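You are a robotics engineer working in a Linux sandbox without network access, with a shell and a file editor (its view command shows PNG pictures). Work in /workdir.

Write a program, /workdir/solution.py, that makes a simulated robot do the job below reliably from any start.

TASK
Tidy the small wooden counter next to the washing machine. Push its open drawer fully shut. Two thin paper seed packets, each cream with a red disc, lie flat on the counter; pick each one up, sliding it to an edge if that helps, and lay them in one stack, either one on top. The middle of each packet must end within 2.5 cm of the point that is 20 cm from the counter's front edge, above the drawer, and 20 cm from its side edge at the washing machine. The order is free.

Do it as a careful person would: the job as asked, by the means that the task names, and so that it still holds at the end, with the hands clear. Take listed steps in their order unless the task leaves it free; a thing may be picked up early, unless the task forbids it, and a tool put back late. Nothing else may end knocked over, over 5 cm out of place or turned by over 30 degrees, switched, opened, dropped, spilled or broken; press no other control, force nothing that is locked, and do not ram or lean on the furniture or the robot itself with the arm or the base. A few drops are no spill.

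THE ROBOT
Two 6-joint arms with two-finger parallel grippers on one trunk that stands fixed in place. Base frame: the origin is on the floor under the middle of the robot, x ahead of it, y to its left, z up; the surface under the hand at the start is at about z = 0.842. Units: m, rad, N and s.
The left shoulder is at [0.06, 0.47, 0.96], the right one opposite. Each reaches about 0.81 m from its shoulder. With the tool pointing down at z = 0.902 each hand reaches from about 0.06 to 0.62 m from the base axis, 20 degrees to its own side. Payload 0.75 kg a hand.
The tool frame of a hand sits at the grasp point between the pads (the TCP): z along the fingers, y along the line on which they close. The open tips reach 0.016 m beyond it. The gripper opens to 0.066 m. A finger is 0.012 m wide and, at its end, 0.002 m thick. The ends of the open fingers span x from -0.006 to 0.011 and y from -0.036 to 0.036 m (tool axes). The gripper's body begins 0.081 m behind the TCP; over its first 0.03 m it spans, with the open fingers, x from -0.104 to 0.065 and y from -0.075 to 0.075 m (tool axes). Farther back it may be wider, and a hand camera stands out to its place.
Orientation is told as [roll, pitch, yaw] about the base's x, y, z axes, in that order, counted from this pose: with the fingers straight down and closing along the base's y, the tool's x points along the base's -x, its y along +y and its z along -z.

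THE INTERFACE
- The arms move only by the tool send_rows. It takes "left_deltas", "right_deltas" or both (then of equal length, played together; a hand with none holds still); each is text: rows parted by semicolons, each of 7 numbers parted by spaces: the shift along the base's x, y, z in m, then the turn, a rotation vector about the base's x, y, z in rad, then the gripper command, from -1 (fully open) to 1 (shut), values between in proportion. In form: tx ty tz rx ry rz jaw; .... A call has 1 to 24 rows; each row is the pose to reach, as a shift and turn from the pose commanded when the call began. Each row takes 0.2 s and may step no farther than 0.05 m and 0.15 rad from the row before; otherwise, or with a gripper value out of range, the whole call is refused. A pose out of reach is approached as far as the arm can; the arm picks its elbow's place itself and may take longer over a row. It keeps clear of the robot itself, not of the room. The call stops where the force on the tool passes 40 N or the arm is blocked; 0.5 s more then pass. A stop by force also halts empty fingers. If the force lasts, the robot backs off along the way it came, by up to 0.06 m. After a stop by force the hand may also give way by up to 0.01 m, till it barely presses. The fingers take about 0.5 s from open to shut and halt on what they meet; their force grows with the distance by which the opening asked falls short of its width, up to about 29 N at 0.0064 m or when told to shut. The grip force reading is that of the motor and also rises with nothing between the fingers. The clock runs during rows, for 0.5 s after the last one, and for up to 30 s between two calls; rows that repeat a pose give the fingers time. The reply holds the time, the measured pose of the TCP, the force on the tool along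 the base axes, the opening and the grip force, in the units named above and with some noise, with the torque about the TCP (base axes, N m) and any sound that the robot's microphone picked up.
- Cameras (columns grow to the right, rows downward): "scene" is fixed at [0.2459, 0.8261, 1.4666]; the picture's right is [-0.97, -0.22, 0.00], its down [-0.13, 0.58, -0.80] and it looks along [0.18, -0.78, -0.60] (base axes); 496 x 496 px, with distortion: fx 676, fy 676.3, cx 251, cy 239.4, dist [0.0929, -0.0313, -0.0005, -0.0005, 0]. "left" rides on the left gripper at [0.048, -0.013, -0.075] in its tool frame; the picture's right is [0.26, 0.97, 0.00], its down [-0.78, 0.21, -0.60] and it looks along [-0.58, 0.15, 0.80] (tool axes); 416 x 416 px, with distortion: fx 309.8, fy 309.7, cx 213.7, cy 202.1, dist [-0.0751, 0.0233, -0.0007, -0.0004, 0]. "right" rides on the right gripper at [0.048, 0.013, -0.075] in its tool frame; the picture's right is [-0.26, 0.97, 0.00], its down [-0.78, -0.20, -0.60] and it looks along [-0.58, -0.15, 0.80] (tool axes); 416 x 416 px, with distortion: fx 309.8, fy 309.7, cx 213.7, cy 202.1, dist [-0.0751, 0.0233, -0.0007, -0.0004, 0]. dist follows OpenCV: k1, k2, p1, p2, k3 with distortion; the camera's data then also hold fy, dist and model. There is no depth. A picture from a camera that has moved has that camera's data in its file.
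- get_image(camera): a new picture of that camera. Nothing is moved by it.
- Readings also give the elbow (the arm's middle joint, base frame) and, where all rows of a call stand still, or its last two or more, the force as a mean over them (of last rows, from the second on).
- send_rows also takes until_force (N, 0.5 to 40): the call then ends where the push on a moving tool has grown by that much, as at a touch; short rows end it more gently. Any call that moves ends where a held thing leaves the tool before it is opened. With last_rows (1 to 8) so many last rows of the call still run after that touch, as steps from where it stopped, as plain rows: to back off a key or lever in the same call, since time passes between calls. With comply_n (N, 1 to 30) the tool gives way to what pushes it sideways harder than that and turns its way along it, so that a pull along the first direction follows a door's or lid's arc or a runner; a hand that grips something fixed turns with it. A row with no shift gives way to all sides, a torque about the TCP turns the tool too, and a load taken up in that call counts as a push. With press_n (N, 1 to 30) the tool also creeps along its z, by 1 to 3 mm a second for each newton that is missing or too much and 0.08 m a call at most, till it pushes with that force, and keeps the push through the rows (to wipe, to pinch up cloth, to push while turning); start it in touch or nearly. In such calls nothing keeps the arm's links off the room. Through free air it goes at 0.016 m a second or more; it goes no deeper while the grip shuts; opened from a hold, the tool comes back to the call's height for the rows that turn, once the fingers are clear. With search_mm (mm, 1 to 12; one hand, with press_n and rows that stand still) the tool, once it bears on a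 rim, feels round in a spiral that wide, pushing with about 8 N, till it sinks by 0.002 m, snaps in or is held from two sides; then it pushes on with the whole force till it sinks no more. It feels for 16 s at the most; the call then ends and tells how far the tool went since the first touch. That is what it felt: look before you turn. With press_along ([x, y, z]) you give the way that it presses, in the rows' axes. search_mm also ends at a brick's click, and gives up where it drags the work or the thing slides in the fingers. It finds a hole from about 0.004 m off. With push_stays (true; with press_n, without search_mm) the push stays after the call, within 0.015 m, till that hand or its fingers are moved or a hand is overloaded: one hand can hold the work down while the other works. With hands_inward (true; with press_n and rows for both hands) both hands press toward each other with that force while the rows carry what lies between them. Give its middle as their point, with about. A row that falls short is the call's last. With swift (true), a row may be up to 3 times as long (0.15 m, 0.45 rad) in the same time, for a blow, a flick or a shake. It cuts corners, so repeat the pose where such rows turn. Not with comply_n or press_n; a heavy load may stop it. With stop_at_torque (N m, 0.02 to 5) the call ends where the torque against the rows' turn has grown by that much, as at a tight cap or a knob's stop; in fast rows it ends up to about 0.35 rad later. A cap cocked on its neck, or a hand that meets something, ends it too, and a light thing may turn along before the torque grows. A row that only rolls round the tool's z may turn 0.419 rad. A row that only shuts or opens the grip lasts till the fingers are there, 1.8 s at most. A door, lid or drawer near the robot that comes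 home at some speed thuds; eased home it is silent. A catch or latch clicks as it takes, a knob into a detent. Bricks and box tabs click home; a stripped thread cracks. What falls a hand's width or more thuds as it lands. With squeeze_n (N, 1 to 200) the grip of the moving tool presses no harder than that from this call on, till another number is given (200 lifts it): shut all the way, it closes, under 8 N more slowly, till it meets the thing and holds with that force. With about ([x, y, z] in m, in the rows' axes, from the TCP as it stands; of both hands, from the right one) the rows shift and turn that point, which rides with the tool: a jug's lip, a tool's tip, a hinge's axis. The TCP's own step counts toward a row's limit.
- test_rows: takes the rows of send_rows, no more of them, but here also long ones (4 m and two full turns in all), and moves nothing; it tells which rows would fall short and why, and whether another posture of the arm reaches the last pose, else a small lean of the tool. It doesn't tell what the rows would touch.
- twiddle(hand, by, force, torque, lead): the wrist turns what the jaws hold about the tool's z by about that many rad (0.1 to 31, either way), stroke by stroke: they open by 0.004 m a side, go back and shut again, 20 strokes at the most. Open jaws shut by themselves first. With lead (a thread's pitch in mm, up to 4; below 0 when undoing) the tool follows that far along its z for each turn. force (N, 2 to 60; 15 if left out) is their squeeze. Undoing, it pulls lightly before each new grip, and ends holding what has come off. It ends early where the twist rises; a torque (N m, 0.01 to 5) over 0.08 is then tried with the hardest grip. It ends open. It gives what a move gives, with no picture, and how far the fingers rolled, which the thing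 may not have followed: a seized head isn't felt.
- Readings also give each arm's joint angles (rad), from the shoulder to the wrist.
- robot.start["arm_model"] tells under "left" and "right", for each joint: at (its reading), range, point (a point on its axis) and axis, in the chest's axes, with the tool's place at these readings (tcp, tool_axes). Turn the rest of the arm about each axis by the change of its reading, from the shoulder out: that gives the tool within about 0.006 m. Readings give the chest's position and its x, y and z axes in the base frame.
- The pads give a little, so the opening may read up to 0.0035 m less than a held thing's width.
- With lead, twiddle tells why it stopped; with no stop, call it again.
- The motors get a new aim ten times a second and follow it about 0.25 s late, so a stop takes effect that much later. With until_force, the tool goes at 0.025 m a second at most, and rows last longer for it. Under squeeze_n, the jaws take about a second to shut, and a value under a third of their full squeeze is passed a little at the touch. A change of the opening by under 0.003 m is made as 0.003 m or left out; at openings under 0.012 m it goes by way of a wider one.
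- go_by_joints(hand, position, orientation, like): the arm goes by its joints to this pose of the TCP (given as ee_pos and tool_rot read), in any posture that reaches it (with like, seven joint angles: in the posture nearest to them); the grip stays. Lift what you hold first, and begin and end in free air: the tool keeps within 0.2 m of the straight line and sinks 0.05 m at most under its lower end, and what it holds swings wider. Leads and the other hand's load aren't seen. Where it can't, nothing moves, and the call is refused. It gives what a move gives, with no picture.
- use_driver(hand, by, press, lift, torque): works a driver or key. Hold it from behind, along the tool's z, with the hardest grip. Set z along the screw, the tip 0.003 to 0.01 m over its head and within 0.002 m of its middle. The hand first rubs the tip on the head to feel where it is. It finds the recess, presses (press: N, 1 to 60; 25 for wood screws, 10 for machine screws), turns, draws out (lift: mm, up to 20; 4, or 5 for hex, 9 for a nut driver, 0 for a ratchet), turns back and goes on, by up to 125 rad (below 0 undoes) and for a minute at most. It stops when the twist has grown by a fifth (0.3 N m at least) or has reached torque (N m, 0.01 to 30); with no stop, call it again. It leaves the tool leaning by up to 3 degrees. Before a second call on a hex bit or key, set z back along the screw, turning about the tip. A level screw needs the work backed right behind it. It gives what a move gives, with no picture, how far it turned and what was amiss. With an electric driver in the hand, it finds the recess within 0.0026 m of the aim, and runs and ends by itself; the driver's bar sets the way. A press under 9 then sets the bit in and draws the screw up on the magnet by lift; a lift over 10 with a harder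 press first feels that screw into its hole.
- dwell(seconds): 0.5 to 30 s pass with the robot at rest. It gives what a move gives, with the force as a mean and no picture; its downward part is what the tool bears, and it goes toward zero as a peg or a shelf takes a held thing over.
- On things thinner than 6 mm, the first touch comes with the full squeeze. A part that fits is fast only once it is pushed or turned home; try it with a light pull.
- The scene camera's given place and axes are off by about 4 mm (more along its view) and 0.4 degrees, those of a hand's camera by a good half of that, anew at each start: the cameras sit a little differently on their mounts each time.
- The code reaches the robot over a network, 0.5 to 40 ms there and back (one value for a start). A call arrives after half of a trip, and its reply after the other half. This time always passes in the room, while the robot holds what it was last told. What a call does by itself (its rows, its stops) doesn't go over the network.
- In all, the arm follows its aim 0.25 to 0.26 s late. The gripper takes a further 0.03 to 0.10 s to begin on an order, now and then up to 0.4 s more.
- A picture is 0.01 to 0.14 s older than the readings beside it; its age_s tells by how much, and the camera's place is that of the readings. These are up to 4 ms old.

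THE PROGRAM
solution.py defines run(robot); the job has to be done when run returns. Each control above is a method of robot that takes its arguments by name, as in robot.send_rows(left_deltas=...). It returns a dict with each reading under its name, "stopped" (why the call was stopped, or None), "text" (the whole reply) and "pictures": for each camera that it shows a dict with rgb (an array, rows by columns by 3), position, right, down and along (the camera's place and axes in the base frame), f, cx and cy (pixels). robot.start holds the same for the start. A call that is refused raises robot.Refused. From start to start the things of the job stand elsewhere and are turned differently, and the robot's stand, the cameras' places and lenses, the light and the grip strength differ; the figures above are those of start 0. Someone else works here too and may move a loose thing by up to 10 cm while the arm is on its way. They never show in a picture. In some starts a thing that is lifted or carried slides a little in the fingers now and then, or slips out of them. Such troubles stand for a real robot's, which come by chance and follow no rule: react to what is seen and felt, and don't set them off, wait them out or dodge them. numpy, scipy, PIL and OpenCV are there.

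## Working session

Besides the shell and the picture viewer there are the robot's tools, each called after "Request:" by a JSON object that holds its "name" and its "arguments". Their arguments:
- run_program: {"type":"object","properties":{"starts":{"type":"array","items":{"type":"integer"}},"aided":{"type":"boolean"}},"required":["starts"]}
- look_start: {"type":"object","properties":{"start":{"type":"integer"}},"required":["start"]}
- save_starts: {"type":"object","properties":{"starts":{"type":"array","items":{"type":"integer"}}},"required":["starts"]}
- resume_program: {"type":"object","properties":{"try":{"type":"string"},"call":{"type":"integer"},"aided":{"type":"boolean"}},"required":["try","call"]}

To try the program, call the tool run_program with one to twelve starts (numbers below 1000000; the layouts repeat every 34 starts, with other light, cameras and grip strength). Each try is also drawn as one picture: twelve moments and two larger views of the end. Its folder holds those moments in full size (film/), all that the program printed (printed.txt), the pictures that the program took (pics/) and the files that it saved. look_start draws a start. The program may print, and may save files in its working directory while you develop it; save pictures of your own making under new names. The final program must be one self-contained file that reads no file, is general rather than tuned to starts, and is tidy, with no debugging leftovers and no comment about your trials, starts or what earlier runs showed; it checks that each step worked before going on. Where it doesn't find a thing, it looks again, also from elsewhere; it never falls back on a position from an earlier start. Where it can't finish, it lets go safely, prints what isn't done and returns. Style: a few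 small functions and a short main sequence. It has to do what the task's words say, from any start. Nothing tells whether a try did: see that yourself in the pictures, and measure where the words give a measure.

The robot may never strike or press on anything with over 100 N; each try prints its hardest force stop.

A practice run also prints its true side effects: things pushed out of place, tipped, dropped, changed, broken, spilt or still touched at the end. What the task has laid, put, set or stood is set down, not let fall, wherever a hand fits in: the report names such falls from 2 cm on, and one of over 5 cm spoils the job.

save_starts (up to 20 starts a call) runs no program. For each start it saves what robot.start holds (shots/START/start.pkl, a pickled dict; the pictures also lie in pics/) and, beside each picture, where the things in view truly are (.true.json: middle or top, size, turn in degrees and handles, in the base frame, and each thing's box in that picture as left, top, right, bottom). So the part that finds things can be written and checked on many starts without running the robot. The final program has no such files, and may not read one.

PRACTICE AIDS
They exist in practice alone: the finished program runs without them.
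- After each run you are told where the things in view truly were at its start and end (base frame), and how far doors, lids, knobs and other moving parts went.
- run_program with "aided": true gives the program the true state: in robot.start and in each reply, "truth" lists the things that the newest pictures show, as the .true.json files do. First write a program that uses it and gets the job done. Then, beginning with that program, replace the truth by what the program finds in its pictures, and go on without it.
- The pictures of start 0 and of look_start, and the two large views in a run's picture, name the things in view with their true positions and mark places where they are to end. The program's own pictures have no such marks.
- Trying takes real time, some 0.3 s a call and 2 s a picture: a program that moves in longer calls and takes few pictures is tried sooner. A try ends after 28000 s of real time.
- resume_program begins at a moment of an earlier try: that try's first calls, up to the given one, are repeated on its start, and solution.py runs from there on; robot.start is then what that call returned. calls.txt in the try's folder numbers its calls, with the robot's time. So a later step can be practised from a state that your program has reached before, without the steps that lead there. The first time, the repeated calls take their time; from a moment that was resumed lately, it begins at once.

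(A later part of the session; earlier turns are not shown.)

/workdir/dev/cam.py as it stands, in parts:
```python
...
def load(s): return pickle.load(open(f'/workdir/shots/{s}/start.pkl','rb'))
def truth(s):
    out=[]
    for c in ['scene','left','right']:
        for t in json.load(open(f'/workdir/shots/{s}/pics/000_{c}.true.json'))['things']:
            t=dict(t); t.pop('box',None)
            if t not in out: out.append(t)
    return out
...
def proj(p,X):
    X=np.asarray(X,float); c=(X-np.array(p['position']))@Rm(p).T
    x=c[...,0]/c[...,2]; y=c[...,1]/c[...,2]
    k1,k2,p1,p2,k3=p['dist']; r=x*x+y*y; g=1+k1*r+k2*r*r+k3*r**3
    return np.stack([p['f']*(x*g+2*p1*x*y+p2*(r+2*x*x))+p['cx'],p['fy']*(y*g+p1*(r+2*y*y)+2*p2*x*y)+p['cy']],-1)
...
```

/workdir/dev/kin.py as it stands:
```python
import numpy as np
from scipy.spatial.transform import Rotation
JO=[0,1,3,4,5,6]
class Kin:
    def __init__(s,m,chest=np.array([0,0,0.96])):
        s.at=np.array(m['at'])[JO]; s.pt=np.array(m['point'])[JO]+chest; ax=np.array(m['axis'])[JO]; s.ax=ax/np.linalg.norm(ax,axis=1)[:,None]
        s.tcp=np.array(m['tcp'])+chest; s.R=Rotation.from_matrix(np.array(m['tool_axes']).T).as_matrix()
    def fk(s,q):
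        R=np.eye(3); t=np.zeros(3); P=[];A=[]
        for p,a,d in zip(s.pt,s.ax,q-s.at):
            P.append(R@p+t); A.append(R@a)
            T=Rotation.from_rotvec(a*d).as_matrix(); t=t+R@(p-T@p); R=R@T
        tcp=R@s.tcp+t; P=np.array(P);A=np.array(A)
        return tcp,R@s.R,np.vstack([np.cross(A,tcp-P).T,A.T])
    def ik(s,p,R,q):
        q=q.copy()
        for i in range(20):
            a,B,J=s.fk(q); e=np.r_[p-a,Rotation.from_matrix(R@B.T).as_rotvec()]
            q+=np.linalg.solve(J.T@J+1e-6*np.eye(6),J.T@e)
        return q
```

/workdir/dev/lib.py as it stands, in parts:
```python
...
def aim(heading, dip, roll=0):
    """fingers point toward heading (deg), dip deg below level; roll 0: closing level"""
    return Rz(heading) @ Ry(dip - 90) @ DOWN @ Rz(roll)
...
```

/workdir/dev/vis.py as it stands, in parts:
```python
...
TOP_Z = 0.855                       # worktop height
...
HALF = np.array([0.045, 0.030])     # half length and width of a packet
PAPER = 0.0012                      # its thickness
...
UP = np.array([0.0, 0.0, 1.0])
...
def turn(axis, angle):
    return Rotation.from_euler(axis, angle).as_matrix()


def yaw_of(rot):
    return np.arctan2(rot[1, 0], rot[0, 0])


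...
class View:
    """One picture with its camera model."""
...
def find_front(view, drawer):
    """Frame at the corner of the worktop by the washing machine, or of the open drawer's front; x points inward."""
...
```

```bash
cd /workdir/dev && cat > occ.py <<'E'
import numpy as np,cam,pickle,sys
from kin import *
from lib import aim
np.set_printoptions(precision=3,suppress=True,linewidth=200)
S=[]
for s in range(74):
    d=cam.load(s); A=cam.truth(s); top=[t for t in A if t['name']=='folding top'][0]['top']; c0=np.array([top[0]-0.23,top[1]+0.34,0.855])
    S.append((d['pictures']['scene'],c0))
def rect(c): return np.array([c+[a*0.045,b*0.03,0] for a in(-1,0,1) for b in(-1,0,1)])
def targets(c0): return dict(p1=rect(c0+[0.11,-0.09,0]),p2=rect(c0+[0.10,-0.33,0]),goal=rect(c0+[0.2,-0.2,0]),e1=rect(c0+[0.013,-0.14,0]),e2=rect(c0+[0.013,-0.27,0]),corner=rect(c0+[0.05,-0.03,0]))
if __name__=='__main__':
    for s,(p,c0) in enumerate(S):
        out={k:int((~((cam.proj(p,v)>2)&(cam.proj(p,v)<493)).all(1)).sum()) for k,v in targets(c0).items()}
        if any(out.values()): print(s,np.array(p['position']),out)
    P=np.array([p['position'] for p,_ in S]); print(P[np.argsort(P[:,0])][::4])
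    m=cam.load(0)['arm_model']
    def links(side,p,R):
        K=Kin(m[side]); q=K.at.copy(); p0,R0,_=K.fk(q); w=Rotation.from_matrix(R@R0.T).as_rotvec()
        for t in np.linspace(0,1,30): q=K.ik(p0+(np.array(p)-p0)*t,Rotation.from_rotvec(w*t).as_matrix()@R0,q)
        Rr=np.eye(3); t=np.zeros(3); P=[]
        for pp,a,dd in zip(K.pt,K.ax,q-K.at):
            P.append(Rr@pp+t); T=Rotation.from_rotvec(a*dd).as_matrix(); t=t+Rr@(pp-T@pp); Rr=Rr@T
        tcp,Rt,_=K.fk(q)
        caps=[(P[1],P[2],0.04),(P[2],P[4],0.04),(P[4],tcp-0.1*Rt[:,2],0.045),(tcp-0.1*Rt[:,2]-0.07*Rt[:,0],tcp-0.1*Rt[:,2]+0.04*Rt[:,0],0.04),(tcp-0.1*Rt[:,2]-0.05*Rt[:,1],tcp-0.1*Rt[:,2]+0.05*Rt[:,1],0.03),(tcp-0.08*Rt[:,2],tcp,0.025)]
        return q,[(a+(b-a)*t,r) for a,b,r in caps for t in np.linspace(0,1,8)]
    def hidden(balls):
        C=np.array([b for b,r in balls]); r=np.array([r for b,r in balls]); res={}
        for s,(p,c0) in enumerate(S):
            o=np.array(p['position'])
            for k,v in targets(c0).items():
                d=v-o; d/=np.linalg.norm(d,axis=1)[:,None]
                dist=np.linalg.norm(np.cross((C-o)[None],d[:,None]),axis=2)
                if ((dist<r).any(1)).sum()>2: res.setdefault(k,[]).append(s)
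        return res
    for side,p,R in [('left',[0.23,0.18,0.96],(-50,50,90)),('left',[0.2,0.15,0.96],(-60,45,90)),('left',[0.15,0.1,0.96],(-75,45,90)),('left',[0.15,0.2,1.0],(-70,90,0)),('left',[0.1,0.2,0.96],(-80,90,0)),('left',[0.42,0.5,1.05],(0,50,90)),('left',[0.3,0.7,1.05],(45,50,90)),('left',[0.25,0.3,0.96],(-40,70,90)),
                     ('right',[0.06,-0.24,1.0],(90,90,0)),('right',[0.15,-0.2,1.0],(70,90,0)),('right',[0.3,-0.45,1.0],(0,90,0)),('right',[0.2,-0.15,0.96],(60,45,-90))]:
        q,b=links(side,p,aim(*R)); print(side,p,R,q,hidden(b))
E
python3 occ.py
```

```text
[[-0.478  0.841  2.119]
 [-0.264  0.675  1.822]
 [-0.106  1.321  1.878]
 [-0.066  0.989  1.635]
 [-0.015  0.97   1.694]
 [ 0.022 -0.741  1.446]
 [ 0.044 -0.706  1.439]
 [ 0.084 -0.637  1.577]
 [ 0.098 -0.735  1.508]
 [ 0.246  0.826  1.467]
 [ 0.304 -0.779  2.02 ]
 [ 0.327 -1.056  2.318]
 [ 0.352  0.873  1.917]
 [ 0.393  0.664  1.68 ]
 [ 0.411 -0.976  1.86 ]
 [ 0.438 -0.718  1.566]
 [ 0.498  0.814  1.518]
 [ 0.507  1.017  1.765]
 [ 0.547 -0.831  1.948]]
left [0.23, 0.18, 0.96] (-50, 50, 90) [ 1.143 -0.36   2.449 -0.448  0.409 -0.947] {}
left [0.2, 0.15, 0.96] (-60, 45, 90) [ 1.234 -0.338  2.477 -0.536  0.261 -0.918] {}
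left [0.15, 0.1, 0.96] (-75, 45, 90) [ 1.346 -0.233  2.384 -0.132  0.208 -1.416] {}
left [0.15, 0.2, 1.0] (-70, 90, 0) [ 1.249 -0.222  2.015 -0.     1.35   0.026] {'e1': [28, 41], 'e2': [28, 41]}
left [0.1, 0.2, 0.96] (-80, 90, 0) [ 1.424 -0.221  2.153 -0.     1.21   0.027] {}
left [0.42, 0.5, 1.05] (0, 50, 90) [-0.128 -0.397  2.158  0.128  0.691 -1.769] {'p1': [0, 2, 4, 9, 11, 12, 13, 18, 24, 30, 44, 45, 54, 57, 59, 61, 63, 64, 65, 69, 73], 'p2': [0, 2, 4, 9, 11, 13, 30, 44, 45, 57, 59, 61, 63, 65, 69], 'goal': [0, 2, 4, 9, 13, 30, 44, 45, 54, 57, 59, 61, 63, 64, 65, 69], 'e1': [0, 2, 4, 11, 12, 13, 18, 30, 44, 45, 54, 57, 59, 63, 64, 65, 69, 73], 'e2': [0, 2, 4, 9, 11, 13, 30, 44, 45, 54, 57, 63, 65, 69, 73], 'corner': [0, 2, 4, 9, 11, 12, 18, 24, 25, 28, 30, 41, 44, 45, 54, 57, 63, 64, 65, 73]}
left [0.3, 0.7, 1.05] (45, 50, 90) [-0.75  -0.501  2.235 -0.036  0.71  -1.518] {'p1': [4, 9, 13, 44, 59, 61, 63, 65, 69], 'e1': [4, 9, 13, 30, 44, 45, 59, 61, 63, 65, 69], 'e2': [4, 9, 13, 44, 59, 61, 63, 69], 'corner': [4, 9, 11, 13, 30, 44, 45, 59, 61, 63, 65, 69], 'p2': [59, 61, 69]}
left [0.25, 0.3, 0.96] (-40, 70, 90) [ 0.742 -0.512  2.433 -0.021  0.872 -1.517] {'e2': [4, 9, 13, 44, 54, 63, 65], 'p2': [13, 63], 'e1': [13, 28, 41, 44, 58, 63]}
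right [0.06, -0.24, 1.0] (90, 90, 0) [ 1.571 -0.407  2.176 -0.     1.373 -0.001] {}
right [0.15, -0.2, 1.0] (70, 90, 0) [ 1.249 -0.222  2.014  0.     1.35   0.027] {}
right [0.3, -0.45, 1.0] (0, 90, 0) [ 0.083 -0.369  2.146  0.     1.365  0.083] {'p1': [5, 32, 72], 'p2': [5, 16, 26, 32, 36, 42, 43, 51, 56, 72], 'e1': [5, 32, 43, 72], 'e2': [5, 32, 36, 42, 43, 51, 72], 'corner': [5, 72], 'goal': [32, 43, 72]}
right [0.2, -0.15, 0.96] (60, 45, -90) [ 1.234 -0.338  2.477 -0.537  0.261 -0.917] {}
```

```bash
cd /workdir && cat > dev/act.py <<'E'


# ---------------------------------------------------------------- moving

DOWN = np.diag([-1.0, 1.0, -1.0])   # tool axes with the fingers straight down
TIP = 0.016                         # fingertips beyond the TCP
OPEN, SHUT = -1.0, 1.0
JOINTS = [0, 1, 3, 4, 5, 6]         # the third joint of the readings is a dummy
PLAY = np.array([3, 16, 9, 4, 3, 4]) / 1000     # how far friction makes each joint trail its command (rad)
PRESS = dict(press_n=4, press_along=[0, 0, -1])

GOAL = np.array([0.20, -0.20, PAPER])
OVERHANG = 0.032
GRIP_DEPTH = 0.026


class Trouble(Exception):
    """The job cannot go on."""


def aim(heading, dip, roll):
    """Tool axes for fingers that point toward heading and dip below level (degrees)."""
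    heading, dip, roll = np.radians([heading, dip - 90, roll])
    return turn("z", heading) @ turn("y", dip) @ DOWN @ turn("z", roll)


class Arm:
    """One arm, moved in straight lines by the place of its shut fingertips."""

    def __init__(self, robot, side):
        self.robot, self.side, self.mirror = robot, side, 1 if side == "left" else -1
        model = robot.start["arm_model"][side]
        self.zero, self.pivots, self.axes = (np.array(model[key])[JOINTS] for key in ("at", "point", "axis"))
        self.tool, self.slack, self.jaw = np.array(model["tcp"]), np.zeros(6), OPEN
        self.bias = None
        self.read(robot.start)

    def read(self, reply):
        self.rot = turn("xyz", reply[self.side + "_tool_rot"]) @ DOWN
        self.tip = reply[self.side + "_ee_pos"] + TIP * self.rot[:, 2]
        self.joints = np.array(reply[self.side + "_joint angles"])[JOINTS]
        self.opening = reply[self.side + "_opening"]

    def jacobian(self, joints):
        rot, shift, pivots, axes = np.eye(3), np.zeros(3), [], []
        for pivot, axis, angle in zip(self.pivots, self.axes, joints - self.zero):
            pivots.append(rot @ pivot + shift)
            axes.append(rot @ axis)
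            step = Rotation.from_rotvec(axis * angle).as_matrix()
            rot, shift = rot @ step, shift + rot @ (pivot - step @ pivot)
        return np.vstack([np.cross(axes, rot @ self.tool + shift - pivots).T, np.transpose(axes)])

    def way_to(self, tip, rot):
        """Shift of the TCP and rotation vector from here to a pose."""
        return np.r_[tip - self.tip - TIP * (rot - self.rot)[:, 2], Rotation.from_matrix(rot @ self.rot.T).as_rotvec()]

    def rows_along(self, step, count, play):
        """Rows of equal steps, with an extra one that takes up the play wherever a joint reverses."""
        rows, joints = [np.zeros(6)], self.joints
        for _ in range(count):
            jacobian = self.jacobian(joints)
            change = np.linalg.solve(jacobian.T @ jacobian + 1e-4 * np.eye(6), jacobian.T @ step)
            slack = np.clip(self.slack + change / 0.001, -1, 1)
            if abs(slack - self.slack).max() > 0.3:
                rows.append(rows[-1] + jacobian @ (play * (slack - self.slack)))
                self.slack = slack
            rows.append(rows[-1] + step)
            joints = joints + change
        return rows[1:25]

    def send(self, rows, **options):
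        """Play rows; False if the call was stopped."""
        text = "; ".join(" ".join(f"{value:.5f}" for value in (*row, self.jaw)) for row in rows)
        reply = self.robot.send_rows(**{self.side + "_deltas": text}, **options)
        self.read(reply)
        if reply["stopped"]:
            self.slack = np.zeros(6)
        return not reply["stopped"]

    def move(self, tip, rot, step=0.03, **options):
        """Go to a pose, by step metres a row; False if stopped on the way."""
        way = self.way_to(tip, rot)
        count = max(np.linalg.norm(way[:3]) / step, np.linalg.norm(way[3:]) / min(4 * step, 0.12), 0.1)
        calls = int(np.ceil(count / 18))
        count, play = int(np.ceil(count / calls)), 0 if "press_n" in options else PLAY
        return all(self.send(self.rows_along(self.way_to(tip, rot) / (count * left), count, play), **options)
                   for left in range(calls, 0, -1))

    def reach(self, tip, rot, step=0.03, within=0.003, **options):
        """Move, and correct what the soft joints leave over."""
        for _ in range(4):
            if not self.move(tip, rot, step, **options):
                return False
            if np.linalg.norm(self.tip - tip) < within:
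                break
        return np.linalg.norm(self.tip - tip) < 0.01

    def grip(self, jaw):
        self.jaw = jaw
        self.send([np.zeros(6)] * 3)

    def aim(self, heading, dip):
        """Tool axes with one finger above the other and the camera on the arm's own side."""
        return aim(heading, dip, 90 * self.mirror)

    def park(self):
        """Rise clear of the counter and draw back out of the scene camera's way."""
        if self.tip[2] < TOP_Z + 0.07:
            self.move(np.r_[self.tip[:2], TOP_Z + 0.09], self.rot)
        self.move(np.array([0.24, 0.19 * self.mirror, TOP_Z + 0.11]), self.aim(-50 * self.mirror, 52), 0.04)


def look(robot, camera):
    return View(robot.get_image(camera=camera)["pictures"][camera])


def apart(a, b):
    return np.linalg.norm((a - b)[:2])


def skew(packet, counter):
    """Angle from the counter's depth to the packet's length, either end first."""
    return (yaw_of(counter.rot.T @ packet.rot) + np.pi / 2) % np.pi - np.pi / 2


# ---------------------------------------------------------------- the job

def shut_drawer(robot, arm):
    drawer = find_front(look(robot, "scene"), True)
    start = drawer.corner + drawer.rot @ [-0.045, -0.23, -0.08]

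    def pose(travel):
        tip = start + travel * drawer.rot[:, 0]
        return tip, aim(np.degrees(yaw_of(drawer.rot)), np.interp(tip[0], [0.26, 0.38], [82, 45]), 0)

    arm.jaw = SHUT
    arm.move(pose(0)[0] + 0.17 * UP, pose(0)[1])
    arm.move(*pose(0), 0.015)
    arm.move(*pose(0.08), 0.006)
    for travel in np.arange(0.13, 0.3, 0.05):
        if not arm.move(*pose(travel), 0.003, until_force=20):
            break
    home = arm.tip
    arm.move(home - 0.06 * drawer.rot[:, 0] + 0.02 * UP, arm.rot, 0.015)
    arm.move(arm.tip + 0.17 * UP, arm.rot)
    arm.jaw = OPEN
    arm.park()
    return home


def locate(robot, arm, packet, heading, dip, back):
    """Hover by a packet and return what the arm's readings add to the scene camera's places, or None if it is gone."""
    rot = arm.aim(heading, dip)
    hover = packet.pos + turn("z", np.radians(heading)) @ [-back, 0, 0.06]
    arm.jaw = OPEN
    arm.move(hover + 0.03 * UP, rot, 0.04)
    arm.reach(hover, rot, within=0.008)
    seen = [p.pos - packet.pos for p in find_packets(look(robot, arm.side), free=True)]
    return min((bias for bias in seen if np.linalg.norm(bias) < 0.03), key=np.linalg.norm, default=None)


def slide(robot, arm, packet, target, spin):
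    distance = apart(packet.pos, np.array([0.06, 0.47 * arm.mirror, 0]))
    heading = -arm.mirror * np.interp(distance, [0.58, 0.70], [0, 32])
    bias = locate(robot, arm, packet, heading, 45, 0.02)
    if bias is None:
        return
    arm.bias = bias
    rot = arm.aim(heading, np.interp(distance, [0.66, 0.76], [50, 40]))
    arm.jaw = SHUT
    arm.move(packet.pos + bias + 0.03 * UP, rot, 0.015)
    arm.reach(packet.pos + bias + 0.008 * UP, rot, 0.008, within=0.005)
    arm.send([np.zeros(6)] * 6, **PRESS)
    end = arm.tip + (target - packet.pos) * [1, 1, 0]
    rot = turn("z", spin) @ arm.rot
    for _ in range(3):
        arm.move(np.r_[end[:2], arm.tip[2]], rot, 0.006, **PRESS)
        if apart(arm.tip, end) < 0.002:
            break
    arm.slack[1] = 1
    arm.move(arm.tip + 0.03 * UP, arm.rot, 0.008)


def carry(robot, arm, packet, counter, goal):
    heading = np.degrees(yaw_of(counter.rot) + skew(packet, counter))
    bias = locate(robot, arm, packet, heading, 25, 0.05)
    if bias is None:
        return False
    along, rot = turn("z", np.radians(heading))[:, 0], arm.aim(heading, 25)
    bite = packet.pos + bias - (HALF[0] - GRIP_DEPTH) * along + 0.012 * UP
    arm.move(bite - 0.036 * along + 0.035 * UP, rot, 0.015)
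    arm.reach(bite - 0.036 * along, rot, 0.01)
    arm.reach(bite, rot, 0.006, within=0.002)
    arm.grip(SHUT)
    if arm.opening < 0.0005:
        arm.grip(OPEN)
        arm.move(bite - 0.04 * along, rot, 0.01)
        return False
    along, heading = counter.rot[:, 0], np.degrees(yaw_of(counter.rot))
    rest = goal + bias - (HALF[0] - GRIP_DEPTH) * along
    held = (arm.move(bite + 0.03 * along + 0.035 * UP, arm.aim(heading, 28), 0.01)
            and arm.move(rest + 0.012 * along + 0.052 * UP, arm.aim(heading, 34), 0.02)
            and arm.reach(rest + 0.022 * UP, arm.aim(heading, 42), 0.006, within=0.002))
    held = held and arm.opening > 0.0005
    arm.grip(0.0)
    arm.move(arm.tip - 0.05 * along + 0.004 * UP, arm.rot, 0.008)
    return held


def stack_packets(robot, left, right, counter):
    goal = counter.corner + counter.rot @ GOAL
    laid = 0
    for _ in range(12):
        packets = sorted(find_packets(look(robot, "scene")), key=lambda p: apart(p.pos, goal))
        loose = [p for p in packets if apart(p.pos, goal) > 0.035]
        placed = packets[:len(packets) - len(loose)]
        note("survey", laid, [((p.pos - goal)[:2] * 1000).round().tolist() + [round(np.degrees(skew(p, counter))), round(p.support, 2)] for p in packets])
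        if placed and apart(placed[0].pos, goal) > 0.012:
            slide(robot, left, placed[0], goal, 0)
        elif loose:
            packet = loose[0]
            depth, side, _ = (packet.pos - counter.corner) @ counter.rot
            if depth < HALF[0] - OVERHANG + 0.008:
                laid += carry(robot, left, packet, counter, goal)
            else:
                brink = counter.corner + counter.rot @ [HALF[0] - OVERHANG, np.clip(side, -0.27, -0.14), PAPER]
                slide(robot, left, packet, brink, -skew(packet, counter))
        else:
            return
        left.park()


def run(robot):
    left, right = Arm(robot, "left"), Arm(robot, "right")
    right.park()
    left.park()
    home = shut_drawer(robot, left)
    counter = find_front(look(robot, "scene"), False)
    note("counter", counter.corner, np.degrees(yaw_of(counter.rot)), counter.a, counter.b, "home", home - counter.corner)
    stack_packets(robot, left, right, counter)
E
cat > dev/dbg.py <<'E'


# ---- development hooks
import pickle, sys, traceback
np.set_printoptions(precision=4, suppress=True, linewidth=250)
_LOG, _PICS, _N = [], [], [0]
def note(*a):
    _LOG.append(" ".join(str(x) for x in a))
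def _who():
    return ">".join(f"{f.name}:{f.lineno}" for f in traceback.extract_stack()[:-2] if f.name not in ("move", "reach", "<genexpr>", "send", "run", "<module>", "_run", "_send", "_look") and "solution" in f.filename)[-34:]
class _Spy:
    def __init__(s, robot):
        s.robot, s.start, s.Refused = robot, robot.start, robot.Refused
    def send_rows(s, **kw):
        r = s.robot.send_rows(**kw); _N[0] += 1
        side = "left" if "left_deltas" in kw else "right"
        rows = kw[side + "_deltas"].split(";")
        R = turn("xyz", r[side + "_tool_rot"]) @ DOWN; z = R[:, 2]; tip = r[side + "_ee_pos"] + TIP * z
        heard = [l for l in r["text"].split("\n") if l.startswith("heard")]
        note(f"{_N[0]:3d} {r['time']:6.1f} {side[0]} {_who():34s} n={len(rows):2d} tip={tip} h={np.degrees(np.arctan2(z[1], z[0])):.0f} d={np.degrees(np.arcsin(-z[2])):.0f}",
             f"F={np.round(r[side + '_contact_force']).astype(int)} o={r[side + '_opening']} g={r[side + '_gripper_force']:.0f} q={np.round(r[side + '_joint angles'], 2)[[3, 4, 5]]}", *heard, (r["stopped"] or "")[:150])
        return r
    def get_image(s, camera):
        r = s.robot.get_image(camera=camera); _N[0] += 1
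        t = r.get("truth") or []
        t = t["things"] if isinstance(t, dict) else t
        note(f"{_N[0]:3d} image {camera}", *[f"{x['centre']} z={[c[2] for c in x['own_corners']]} open={x.get('lies_open')}" for x in t if x["name"] == "seed packet"])
        return r
_run = run
def run(robot):
    try:
        _run(_Spy(robot))
    finally:
        open("log.txt", "w").write("\n".join(_LOG) + "\n")
_fp = find_packets
def find_packets(view, free=False):
    out = _fp(view, free)
    note("    found", *[f"{p.pos} yaw={np.degrees(yaw_of(p.rot)):.0f} s={p.support:.2f}" for p in out])
    return out
E
cat > mk.sh <<'E'
#!/bin/bash
cd /workdir; cat dev/vis.py dev/act.py dev/dbg.py "$@" > solution.py; python3 -m py_compile solution.py
E
./mk.sh
```

```text
(no output)
```

Request:
{"name": "run_program", "arguments": {"starts": [0], "aided": true}}

```text
start 0: the program ran to its end; ended at 157 s after 87 calls; force stops 0; side effects: none; picture: runs/011_start0/film.png
truly, at the start (base frame, m): soap cupboard drawer middle [0.47, 0.03, 0.735], slid to 0.12 (shut 0.0, open 0.336); seed packet middle [0.53, 0.28, 0.856], its own corners [[0.575, 0.249, 0.855], [0.576, 0.309, 0.855], [0.486, 0.311, 0.855], [0.485, 0.251, 0.855]], 100% lying open; folding top top [0.65, 0.03, 0.855], turned -90.0 degrees; seed packet middle [0.52, 0.04, 0.856], its own corners [[0.563, 0.008, 0.855], [0.567, 0.067, 0.855], [0.477, 0.072, 0.855], [0.473, 0.013, 0.855]], 100% lying open; laundry soap bar middle [0.371, -0.009, 0.724], turned -94.0 degrees; laundry soap bar middle [0.37, -0.105, 0.724], turned -86.0 degrees; laundry soap bar middle [0.369, 0.087, 0.724], turned -86.0 degrees; laundry soap bar middle [0.371, 0.281, 0.724], turned -88.0 degrees; laundry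 soap bar middle [0.371, 0.183, 0.724], turned -88.0 degrees; second peg jaw middle [0.657, -0.168, 0.869], turned to -0.0 degrees (shut 0.0, open 9.0); washing machine start button middle [0.334, 0.445, 0.76], slid to -0.0 (shut 0.0, open 0.002); third peg jaw middle [0.689, -0.147, 0.869], turned to -0.0 degrees (shut 0.0, open 9.0); seventh peg jaw middle [0.696, -0.2, 0.869], turned to -0.0 degrees (shut 0.0, open 9.0); wooden clothes peg middle [0.695, -0.202, 0.862], turned 57.0 degrees; sixth peg jaw middle [0.731, -0.16, 0.869], turned to -0.0 degrees (shut 0.0, open 9.0); red clothes peg middle [0.731, -0.163, 0.862], turned 104.0 degrees
truly, at the end (base frame, m): soap cupboard drawer middle [0.587, 0.03, 0.735], slid to 0.0034 (shut 0.0, open 0.336); seed packet middle [0.619, 0.173, 0.856], its own corners [[0.663, 0.142, 0.855], [0.665, 0.201, 0.855], [0.575, 0.204, 0.855], [0.573, 0.144, 0.855]], 100% lying open; folding top top [0.65, 0.03, 0.855], turned -90.0 degrees; seed packet middle [0.628, 0.164, 0.856], its own corners [[0.673, 0.133, 0.855], [0.674, 0.193, 0.855], [0.584, 0.195, 0.856], [0.583, 0.135, 0.855]], 100% lying open; second peg jaw middle [0.657, -0.168, 0.869], turned to -0.0 degrees (shut 0.0, open 9.0)
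truly, parts that move: soap cupboard drawer slides from 0 (shut) to 336 (open) mm: 120 at the start, 1.9 to 120 on the way, 3.4 at the end; second peg jaw turns from 0 (shut) to 9 (open) degrees: -0 at the start, -0 to -0 on the way, -0 at the end; washing machine start button slides from 0 (shut) to 2 (open) mm: -0 at the start, -0 to -0 on the way, -0 at the end; third peg jaw turns from 0 (shut) to 9 (open) degrees: -0 at the start, -0 to -0 on the way, -0 at the end; seventh peg jaw turns from 0 (shut) to 9 (open) degrees: -0 at the start, -0 to -0 on the way, -0 at the end; sixth peg jaw turns from 0 (shut) to 9 (open) degrees: -0 at the start, -0 to -0 on the way, -0 at the end; ninth peg jaw turns from 0 (shut) to 9 (open) degrees: -0 at the start, -0 to -0 on the way, -0 at the end; fourth peg jaw turns from 0 (shut) to 9 (open) degrees: -0 at the start, -0 to -0 on the way, -0 at the end
```

```bash
cd /workdir && cut -c1-230 runs/011_start0/log.txt
```

```text
  1    3.0 r park:325                           n=12 tip=[ 0.2968 -0.1273  0.9818] h=14 d=69 F=[ 7 14  2] o=0.066 g=0 q=[ 1.78 -0.32  1.1 ] 
  2    6.1 r park:325                           n=13 tip=[ 0.2399 -0.1903  0.9702] h=53 d=53 F=[ 4 12  3] o=0.066 g=0 q=[ 2.4  -0.14  0.54] 
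  3    9.0 l park:325                           n=12 tip=[0.3074 0.2188 1.0011] h=-15 d=68 F=[  8 -10   3] o=0.066 g=0 q=[ 2.   -0.27  1.07] 
  4   12.2 l park:325                           n=13 tip=[0.2385 0.1901 0.9675] h=-52 d=53 F=[  4 -12   2] o=0.066 g=0 q=[ 2.41 -0.18  0.54] 
  5 image scene [0.53, 0.28, 0.856] z=[0.855, 0.855, 0.855, 0.855] open=1.0 [0.52, 0.04, 0.856] z=[0.855, 0.855, 0.855, 0.855] open=1.0
  6   15.6 l shut_drawer:352                    n=13 tip=[0.2562 0.1674 0.9541] h=-18 d=61 F=[-4 10 -4] o=0.0 g=22 q=[ 2.14 -0.5   0.9 ] 
  7   18.6 l shut_drawer:352                    n=12 tip=[0.2697 0.1422 0.9447] h=3 d=79 F=[-6 11 -4] o=0.0 g=22 q=[ 1.8  -0.18  1.17] 
  8   21.7 l shut_drawer:353                    n=13 tip=[0.2678 0.1419 0.7751] h=2 d=79 F=[ 1 -4  5] o=0.0 g=22 q=[ 2.02 -0.28  0.66] 
  9   27.1 l shut_drawer:354                    n=24 tip=[0.3412 0.1424 0.772 ] h=-0 d=56 F=[-7  6  6] o=0.0 g=22 q=[ 2.05 -1.09  0.61] 
 10   29.9 l shut_drawer:356                    n=11 tip=[0.3733 0.1407 0.7729] h=-0 d=50 F=[-9  9  6] o=0.0 g=22 q=[ 2.01 -1.26  0.63] 
 11   32.5 l shut_drawer:356                    n=10 tip=[0.3976 0.1397 0.775 ] h=-0 d=45 F=[-9  9  5] o=0.0 g=22 q=[ 1.99 -1.42  0.67] 
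 12   37.1 l shut_drawer:356                    n=22 tip=[0.4325 0.1401 0.7747] h=-1 d=45 F=[-2  0  1] o=0.0 g=22 q=[ 1.91 -1.42  0.63] stopped in row 20 (left hand): the force on the tool changed by as much as was asked; the comm
 13   39.0 l shut_drawer:359                    n= 6 tip=[0.3715 0.1421 0.7923] h=-0 d=45 F=[  7 -10 -11] o=0.0 g=22 q=[ 2.05 -1.36  0.71] 
 14   41.2 l shut_drawer:360                    n= 8 tip=[0.3768 0.1336 0.9608] h=-0 d=45 F=[ 1  1 -8] o=0.0 g=21 q=[ 1.88 -0.92  0.93] 
 15   44.3 l shut_drawer:362>park:325           n=13 tip=[0.3099 0.163  0.9721] h=-27 d=43 F=[  4 -13  -1] o=0.0656 g=0 q=[ 2.29 -0.98  0.58] 
 16   47.1 l shut_drawer:362>park:325           n=11 tip=[0.239  0.1901 0.9662] h=-52 d=53 F=[ 5 -9 -3] o=0.0656 g=0 q=[ 2.41 -0.19  0.54] 
 17 image scene [0.53, 0.28, 0.856] z=[0.855, 0.855, 0.855, 0.855] open=1.0 [0.52, 0.04, 0.856] z=[0.855, 0.855, 0.855, 0.855] open=1.0
counter [0.4227 0.3702 0.855 ] 0.5 0.45077842 0.28241345 home [ 0.0098 -0.2301 -0.0803]
 18 image scene [0.53, 0.28, 0.856] z=[0.855, 0.855, 0.855, 0.855] open=1.0 [0.52, 0.04, 0.856] z=[0.855, 0.855, 0.855, 0.855] open=1.0
    found [0.5343 0.2805 0.8562] yaw=-1 s=1.00 [0.5246 0.0398 0.8562] yaw=-3 s=1.00
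survey 0 [[-90.0, 109.0, -1, np.float64(1.0)], [-100.0, -132.0, -4, np.float64(1.0)]]
 19   50.1 l k_packets:442>slide:380>locate:371 n=10 tip=[0.5146 0.2778 0.9452] h=1 d=45 F=[-11   7  -1] o=0.0656 g=0 q=[ 1.96 -0.9   0.52] 
 20   51.0 l k_packets:442>slide:380>locate:372 n= 2 tip=[0.5142 0.2805 0.9147] h=0 d=45 F=[ 1 -2  6] o=0.0656 g=0 q=[ 2.01 -1.03  0.46] 
 21 image left [0.53, 0.28, 0.856] z=[0.855, 0.855, 0.855, 0.855] open=1.0 [0.52, 0.04, 0.856] z=[0.855, 0.855, 0.855, 0.855] open=1.0
    found [0.5168 0.0416 0.8359] yaw=-5 s=0.95 [0.5395 0.2826 0.8554] yaw=-4 s=0.84
 22   52.5 l stack_packets:442>slide:386        n= 4 tip=[0.5373 0.2826 0.8849] h=-0 d=50 F=[-12   5   2] o=0.0 g=22 q=[ 1.91 -0.83  0.43] 
 23   53.8 l stack_packets:442>slide:387        n= 4 tip=[0.5398 0.2829 0.8637] h=-0 d=50 F=[ 2 -2  6] o=0.0 g=23 q=[ 1.92 -0.94  0.39] 
 24   55.6 l stack_packets:442>slide:388        n= 6 tip=[0.5416 0.2823 0.8582] h=-1 d=49 F=[-5  4  8] o=0.0 g=22 q=[ 1.92 -1.01  0.37] 
 25   58.3 l stack_packets:442>slide:392        n=11 tip=[0.4997 0.2595 0.8603] h=0 d=49 F=[12 -4 10] o=0.0 g=23 q=[ 2.02 -1.14  0.44] 
 26   61.2 l stack_packets:442>slide:392        n=12 tip=[0.4451 0.2313 0.8617] h=1 d=49 F=[12 -4  9] o=0.0 g=23 q=[ 2.11 -1.15  0.54] 
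 27   62.8 l stack_packets:442>slide:396        n= 5 tip=[0.4387 0.2289 0.8839] h=1 d=50 F=[  1   2 -10] o=0.0 g=23 q=[ 2.09 -1.    0.58] 
 28   63.9 l stack_packets:445>park:324         n= 3 tip=[0.4417 0.2261 0.9442] h=1 d=50 F=[ 1  1 -9] o=0.0 g=23 q=[ 2.   -0.79  0.71] 
 29   66.7 l stack_packets:445>park:325         n=10 tip=[0.2397 0.1926 0.9739] h=-51 d=52 F=[  6 -11  -1] o=0.0 g=22 q=[ 2.4  -0.2   0.55] 
 30 image scene [0.428, 0.227, 0.855] z=[0.855, 0.855, 0.85, 0.851] open=1.0 [0.52, 0.04, 0.856] z=[0.855, 0.855, 0.855, 0.855] open=1.0
    found [0.4319 0.2272 0.8562] yaw=1 s=0.73 [0.5246 0.0398 0.8562] yaw=-3 s=1.00
survey 0 [[-100.0, -132.0, -4, np.float64(1.0)], [-193.0, 55.0, 0, np.float64(0.73)]]
 31   69.4 l k_packets:442>slide:380>locate:371 n=10 tip=[0.5038 0.0422 0.9384] h=-13 d=45 F=[-10  15  -1] o=0.0656 g=0 q=[ 1.34 -0.72  0.75] 
 32   70.3 l k_packets:442>slide:380>locate:372 n= 2 tip=[0.5043 0.045  0.9164] h=-14 d=45 F=[ 0 -2  5] o=0.0656 g=0 q=[ 1.39 -0.76  0.69] 
 33 image left [0.428, 0.227, 0.855] z=[0.855, 0.855, 0.85, 0.851] open=1.0 [0.52, 0.04, 0.856] z=[0.855, 0.855, 0.855, 0.855] open=1.0
    found [0.5284 0.0421 0.8566] yaw=-5 s=0.76
 34   71.8 l stack_packets:442>slide:386        n= 4 tip=[0.5299 0.0417 0.8866] h=-14 d=49 F=[-13  16   1] o=0.0 g=22 q=[ 1.25 -0.62  0.7 ] 
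 35   73.1 l stack_packets:442>slide:387        n= 4 tip=[0.5287 0.0436 0.8631] h=-14 d=51 F=[ 1 -2  5] o=0.0 g=23 q=[ 1.26 -0.63  0.67] 
 36   74.8 l stack_packets:442>slide:388        n= 6 tip=[0.5302 0.0423 0.8597] h=-15 d=50 F=[ 2 -2  8] o=0.0 g=23 q=[ 1.27 -0.66  0.65] 
 37   79.2 l stack_packets:442>slide:392        n=19 tip=[0.4498 0.0997 0.8617] h=-12 d=49 F=[ 11 -10   9] o=0.0 g=23 q=[ 1.77 -0.97  0.56] 
 38   80.3 l stack_packets:442>slide:392        n= 3 tip=[0.4435 0.1036 0.8617] h=-11 d=49 F=[ 10 -10   7] o=0.0 g=23 q=[ 1.78 -0.95  0.58] 
 39   81.8 l stack_packets:442>slide:396        n= 5 tip=[0.4395 0.1043 0.8813] h=-10 d=51 F=[ 1  0 -9] o=0.0 g=22 q=[ 1.76 -0.83  0.64] 
 40   83.0 l stack_packets:445>park:324         n= 3 tip=[0.4408 0.1024 0.9448] h=-10 d=51 F=[ 1  1 -8] o=0.0 g=22 q=[ 1.66 -0.68  0.77] 
 41   84.9 l stack_packets:445>park:325         n= 7 tip=[0.2415 0.1878 0.9769] h=-52 d=52 F=[  5 -11   0] o=0.0 g=23 q=[ 2.4  -0.19  0.54] 
 42 image scene [0.428, 0.227, 0.855] z=[0.855, 0.855, 0.85, 0.851] open=1.0 [0.429, 0.102, 0.855] z=[0.855, 0.855, 0.851, 0.851] open=1.0
    found [0.4319 0.2272 0.8562] yaw=1 s=0.73 [0.4325 0.1022 0.8562] yaw=0 s=0.75
survey 0 [[-193.0, 55.0, 0, np.float64(0.73)], [-192.0, -70.0, 0, np.float64(0.75)]]
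 43   88.4 l k_packets:439>carry:401>locate:371 n=13 tip=[0.3817 0.229  0.9465] h=2 d=25 F=[-4 10  2] o=0.0656 g=0 q=[ 2.35 -1.56  0.96] 
 44   89.7 l k_packets:439>carry:401>locate:372 n= 4 tip=[0.3809 0.2273 0.9153] h=1 d=25 F=[ 0 -3  5] o=0.0656 g=0 q=[ 2.37 -1.65  0.95] 
 45 image left [0.428, 0.227, 0.855] z=[0.855, 0.855, 0.85, 0.851] open=1.0 [0.429, 0.102, 0.855] z=[0.855, 0.855, 0.851, 0.851] open=1.0
    found [0.4393 0.0841 0.8576] yaw=1 s=0.74 [0.4412 0.2166 0.866 ] yaw=-2 s=0.82
 46   90.8 l stack_packets:439>carry:406        n= 2 tip=[0.3875 0.2147 0.9122] h=1 d=25 F=[-5 10  4] o=0.0656 g=0 q=[ 2.33 -1.67  0.96] 
 47   92.3 l stack_packets:439>carry:407        n= 5 tip=[0.3851 0.2155 0.8778] h=1 d=25 F=[ 1 -4  6] o=0.0656 g=0 q=[ 2.35 -1.74  0.98] 
 48   94.5 l stack_packets:439>carry:408        n= 8 tip=[0.4231 0.2158 0.8781] h=1 d=25 F=[-8  8  5] o=0.0656 g=0 q=[ 2.27 -1.81  0.92] 
 49   96.0 l ack_packets:439>carry:409>grip:315 n= 3 tip=[0.4234 0.2154 0.877 ] h=1 d=25 F=[-5  6  5] o=0.0012 g=29 q=[ 2.27 -1.82  0.91] 
 50   97.8 l stack_packets:439>carry:416        n= 6 tip=[0.4519 0.2161 0.9116] h=1 d=28 F=[ -1   0 -10] o=0.0012 g=29 q=[ 2.18 -1.7   0.79] 
 51  100.5 l stack_packets:439>carry:417        n=11 tip=[0.6264 0.1613 0.9148] h=1 d=34 F=[-15  11   2] o=0.0012 g=29 q=[ 1.38 -1.14  0.61] 
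 52  102.8 l stack_packets:439>carry:418        n= 9 tip=[0.6148 0.1612 0.8874] h=1 d=42 F=[-14  12   1] o=0.0012 g=29 q=[ 1.35 -0.91  0.63] 
 53  104.2 l ack_packets:439>carry:420>grip:315 n= 3 tip=[0.6148 0.1611 0.8867] h=1 d=42 F=[-15  12   2] o=0.0332 g=0 q=[ 1.35 -0.91  0.63] 
 54  107.0 l stack_packets:439>carry:421        n=11 tip=[0.5635 0.1606 0.8878] h=1 d=43 F=[ 12 -10  -6] o=0.0332 g=0 q=[ 1.56 -1.02  0.63] 
 55  108.2 l stack_packets:445>park:324         n= 3 tip=[0.5666 0.1563 0.945 ] h=1 d=42 F=[ 1  1 -8] o=0.0332 g=0 q=[ 1.47 -0.87  0.73] 
 56  111.3 l stack_packets:445>park:325         n=12 tip=[0.238  0.1924 0.9828] h=-51 d=52 F=[  5 -11   0] o=0.0332 g=0 q=[ 2.39 -0.2   0.58] 
 57 image scene [0.631, 0.162, 0.856] z=[0.855, 0.855, 0.855, 0.855] open=1.0 [0.429, 0.102, 0.855] z=[0.855, 0.855, 0.851, 0.851] open=1.0
    found [0.6358 0.1617 0.8562] yaw=-2 s=1.00 [0.4324 0.1022 0.8562] yaw=0 s=0.75
survey 1 [[11.0, -10.0, -2, np.float64(1.0)], [-192.0, -70.0, 0, np.float64(0.75)]]
 58  114.5 l k_packets:434>slide:380>locate:371 n=13 tip=[0.6175 0.1631 0.9385] h=-19 d=46 F=[-15  11  -2] o=0.066 g=0 q=[ 1.36 -0.31  0.52] 
 59  115.5 l k_packets:434>slide:380>locate:372 n= 2 tip=[0.6169 0.1694 0.916 ] h=-19 d=45 F=[ 2 -2  6] o=0.066 g=0 q=[ 1.43 -0.36  0.42] 
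 60 image left [0.631, 0.162, 0.856] z=[0.855, 0.855, 0.855, 0.855] open=1.0 [0.429, 0.102, 0.855] z=[0.855, 0.855, 0.851, 0.851] open=1.0
    found [0.6343 0.1622 0.8489] yaw=-4 s=0.81
 61  116.9 l stack_packets:434>slide:386        n= 4 tip=[0.6338 0.1613 0.8801] h=-19 d=50 F=[-18  10   0] o=0.0 g=23 q=[ 1.26 -0.26  0.52] 
 62  118.2 l stack_packets:434>slide:387        n= 4 tip=[0.634  0.164  0.8564] h=-19 d=50 F=[ 3 -2  5] o=0.0 g=23 q=[ 1.29 -0.29  0.47] 
 63  120.0 l stack_packets:434>slide:388        n= 6 tip=[0.6358 0.1627 0.8542] h=-19 d=49 F=[ 2 -2  9] o=0.0 g=22 q=[ 1.3  -0.3   0.44] 
 64  121.3 l stack_packets:434>slide:392        n= 4 tip=[0.6265 0.1691 0.8537] h=-20 d=49 F=[ 17 -11   8] o=0.0 g=22 q=[ 1.37 -0.32  0.39] 
 65  122.2 l stack_packets:434>slide:392        n= 2 tip=[0.6249 0.1711 0.8535] h=-20 d=49 F=[ 13 -10   7] o=0.0 g=23 q=[ 1.38 -0.31  0.39] 
 66  123.8 l stack_packets:434>slide:396        n= 5 tip=[0.6228 0.1756 0.8718] h=-19 d=51 F=[-1  0 -9] o=0.0 g=22 q=[ 1.36 -0.26  0.48] 
 67  124.9 l stack_packets:445>park:324         n= 3 tip=[0.6262 0.1751 0.9439] h=-19 d=51 F=[ 0  0 -8] o=0.0 g=22 q=[ 1.24 -0.2   0.66] 
 68  128.1 l stack_packets:445>park:325         n=13 tip=[0.2407 0.1872 0.9867] h=-51 d=51 F=[  7 -10   0] o=0.0 g=23 q=[ 2.38 -0.24  0.57] 
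 69 image scene [0.619, 0.173, 0.856] z=[0.855, 0.855, 0.855, 0.855] open=1.0 [0.429, 0.102, 0.855] z=[0.855, 0.855, 0.851, 0.851] open=1.0
    found [0.624  0.1728 0.8562] yaw=-1 s=1.00 [0.4325 0.1022 0.8562] yaw=0 s=0.75
survey 1 [[-0.0, 1.0, -2, np.float64(1.0)], [-192.0, -70.0, 0, np.float64(0.75)]]
 70  131.1 l k_packets:439>carry:401>locate:371 n=12 tip=[0.3793 0.1009 0.9427] h=0 d=26 F=[-4 12  2] o=0.0656 g=0 q=[ 1.9  -1.38  1.06] 
 71  132.0 l k_packets:439>carry:401>locate:372 n= 2 tip=[0.3843 0.1033 0.9176] h=1 d=24 F=[-1 -3  5] o=0.0656 g=0 q=[ 1.92 -1.45  1.06] 
 72 image left [0.619, 0.173, 0.856] z=[0.855, 0.855, 0.855, 0.855] open=1.0 [0.429, 0.102, 0.855] z=[0.855, 0.855, 0.851, 0.851] open=1.0
    found [0.4405 0.0944 0.8672] yaw=-1 s=0.82
 73  133.1 l stack_packets:439>carry:406        n= 2 tip=[0.3866 0.0934 0.9141] h=0 d=25 F=[-5 12  3] o=0.0656 g=0 q=[ 1.89 -1.44  1.04] 
 74  135.0 l stack_packets:439>carry:407        n= 7 tip=[0.3856 0.097  0.8782] h=0 d=25 F=[ 2 -3  5] o=0.0656 g=0 q=[ 1.92 -1.5   1.03] 
 75  136.0 l stack_packets:439>carry:407        n= 2 tip=[0.3856 0.0916 0.8796] h=0 d=25 F=[-4 12  5] o=0.0656 g=0 q=[ 1.89 -1.49  1.03] 
 76  138.1 l stack_packets:439>carry:408        n= 8 tip=[0.4224 0.0951 0.88  ] h=0 d=25 F=[-6 12  5] o=0.0656 g=0 q=[ 1.84 -1.53  0.98] 
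 77  139.6 l ack_packets:439>carry:409>grip:315 n= 3 tip=[0.4231 0.0938 0.8794] h=0 d=25 F=[-5 11  5] o=0.0012 g=29 q=[ 1.84 -1.53  0.98] 
 78  141.4 l stack_packets:439>carry:416        n= 6 tip=[0.4508 0.0943 0.9087] h=1 d=28 F=[-1  0 -9] o=0.0012 g=29 q=[ 1.75 -1.41  0.92] 
 79  144.5 l stack_packets:439>carry:417        n=13 tip=[0.6236 0.1612 0.9185] h=1 d=34 F=[-13  10   2] o=0.0012 g=29 q=[ 1.39 -1.15  0.62] 
 80  146.7 l stack_packets:439>carry:418        n= 8 tip=[0.6142 0.1662 0.8918] h=1 d=42 F=[-10   8   2] o=0.0012 g=28 q=[ 1.37 -0.93  0.62] 
 81  147.6 l stack_packets:439>carry:418        n= 2 tip=[0.6121 0.163  0.8878] h=1 d=42 F=[-13  13   3] o=0.0012 g=29 q=[ 1.37 -0.92  0.62] 
 82  148.5 l stack_packets:439>carry:418        n= 2 tip=[0.6147 0.1641 0.8889] h=0 d=42 F=[-5  2 -2] o=0.0012 g=29 q=[ 1.36 -0.91  0.62] 
 83  149.9 l ack_packets:439>carry:420>grip:315 n= 3 tip=[0.6154 0.1639 0.8908] h=0 d=42 F=[-6  4 -3] o=0.0332 g=0 q=[ 1.36 -0.91  0.62] 
 84  152.6 l stack_packets:439>carry:421        n=11 tip=[0.5643 0.1641 0.8895] h=1 d=43 F=[ 14 -11  -6] o=0.0332 g=0 q=[ 1.57 -1.01  0.62] 
 85  153.8 l stack_packets:445>park:324         n= 3 tip=[0.567  0.1605 0.9452] h=1 d=43 F=[ 0  0 -8] o=0.0332 g=0 q=[ 1.48 -0.86  0.72] 
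 86  156.7 l stack_packets:445>park:325         n=12 tip=[0.2405 0.1911 0.9846] h=-51 d=52 F=[  6 -10   0] o=0.0332 g=0 q=[ 2.38 -0.2   0.57] 
 87 image scene [0.619, 0.173, 0.856] z=[0.855, 0.855, 0.855, 0.855] open=1.0 [0.628, 0.164, 0.856] z=[0.855, 0.855, 0.856, 0.855] open=1.0
    found [0.6333 0.164  0.8562] yaw=-1 s=0.70
survey 2 [[9.0, -8.0, -1, np.float64(0.7)]]
```

View /workdir/runs/011_start0/film.png

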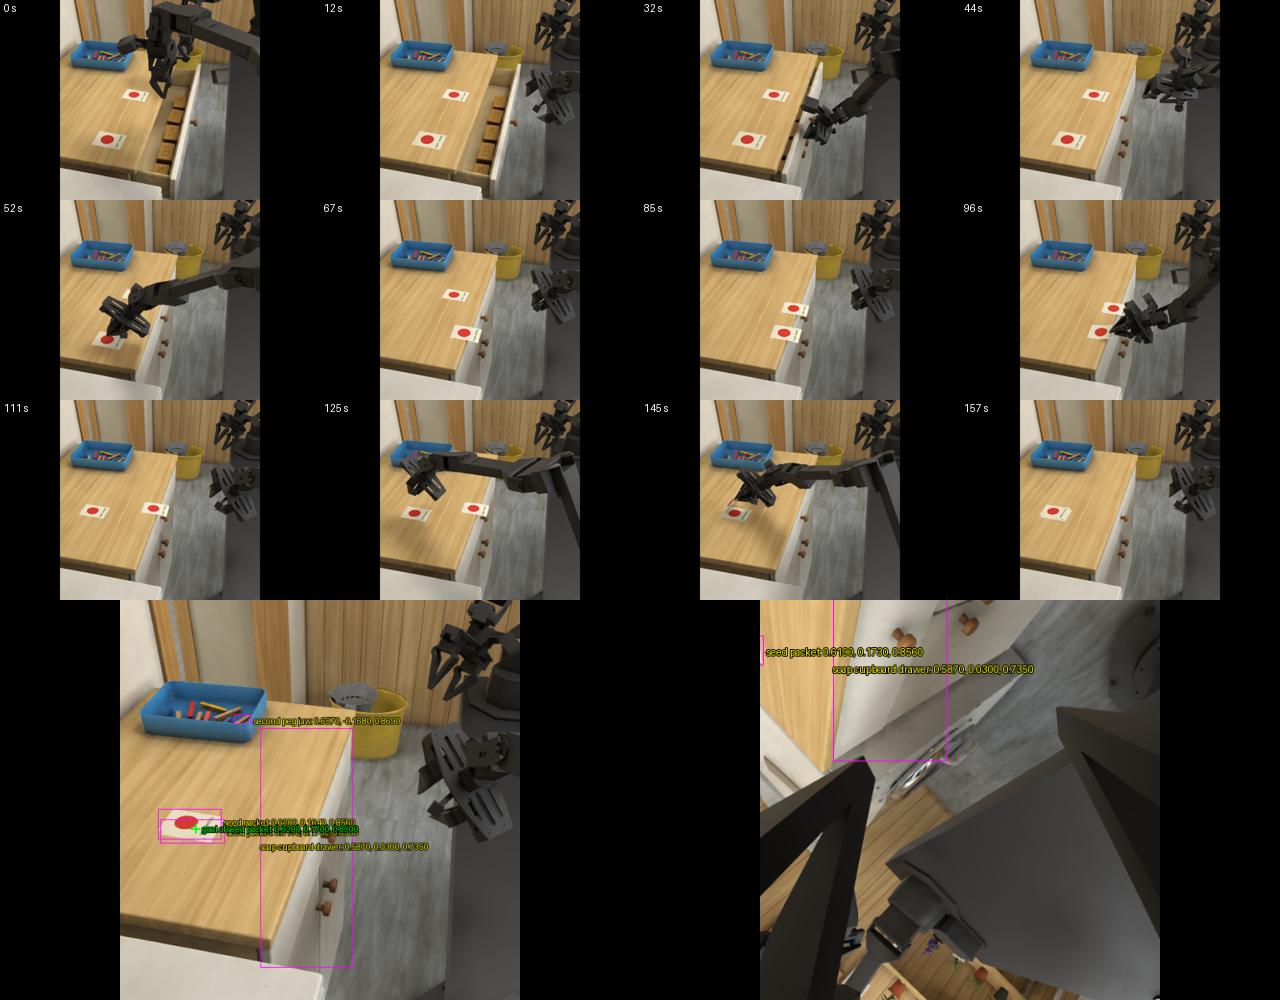

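```bash
cd /workdir && cat > dev/x1.py <<'E'

def _run(robot):
    left, right = Arm(robot, "left"), Arm(robot, "right")
    right.park(); left.park(); arm = left
    drawer = find_front(look(robot, "scene"), True)
    start = drawer.corner + drawer.rot @ [-0.045, -0.23, -0.08]
    def pose(travel):
        tip = start + travel * drawer.rot[:, 0]
        return tip, aim(np.degrees(yaw_of(drawer.rot)), np.interp(tip[0], [0.26, 0.38], [82, 45]), 0)
    arm.jaw = SHUT
    arm.move(pose(0)[0] + 0.17 * UP, pose(0)[1])
    arm.move(*pose(0), 0.015)
    arm.move(*pose(0.08), 0.006)
    arm.move(*pose(0.145), 0.004)
    def state():
        t = robot.robot.get_image(camera="left")["truth"]; t = t["things"] if isinstance(t, dict) else t
        note("      drawer", [x["now"] for x in t if "drawer" in x["name"]])
    for k in range(26):
        ok = arm.send([np.r_[0.002, 0, 0, 0, 0, 0]] * 3)
        if k % 2 or not ok: state()
        if not ok: break
    arm.move(arm.tip - [0.04, 0, 0], arm.rot, 0.01); state()
E
./mk.sh dev/x1.py
```

```text
(no output)
```

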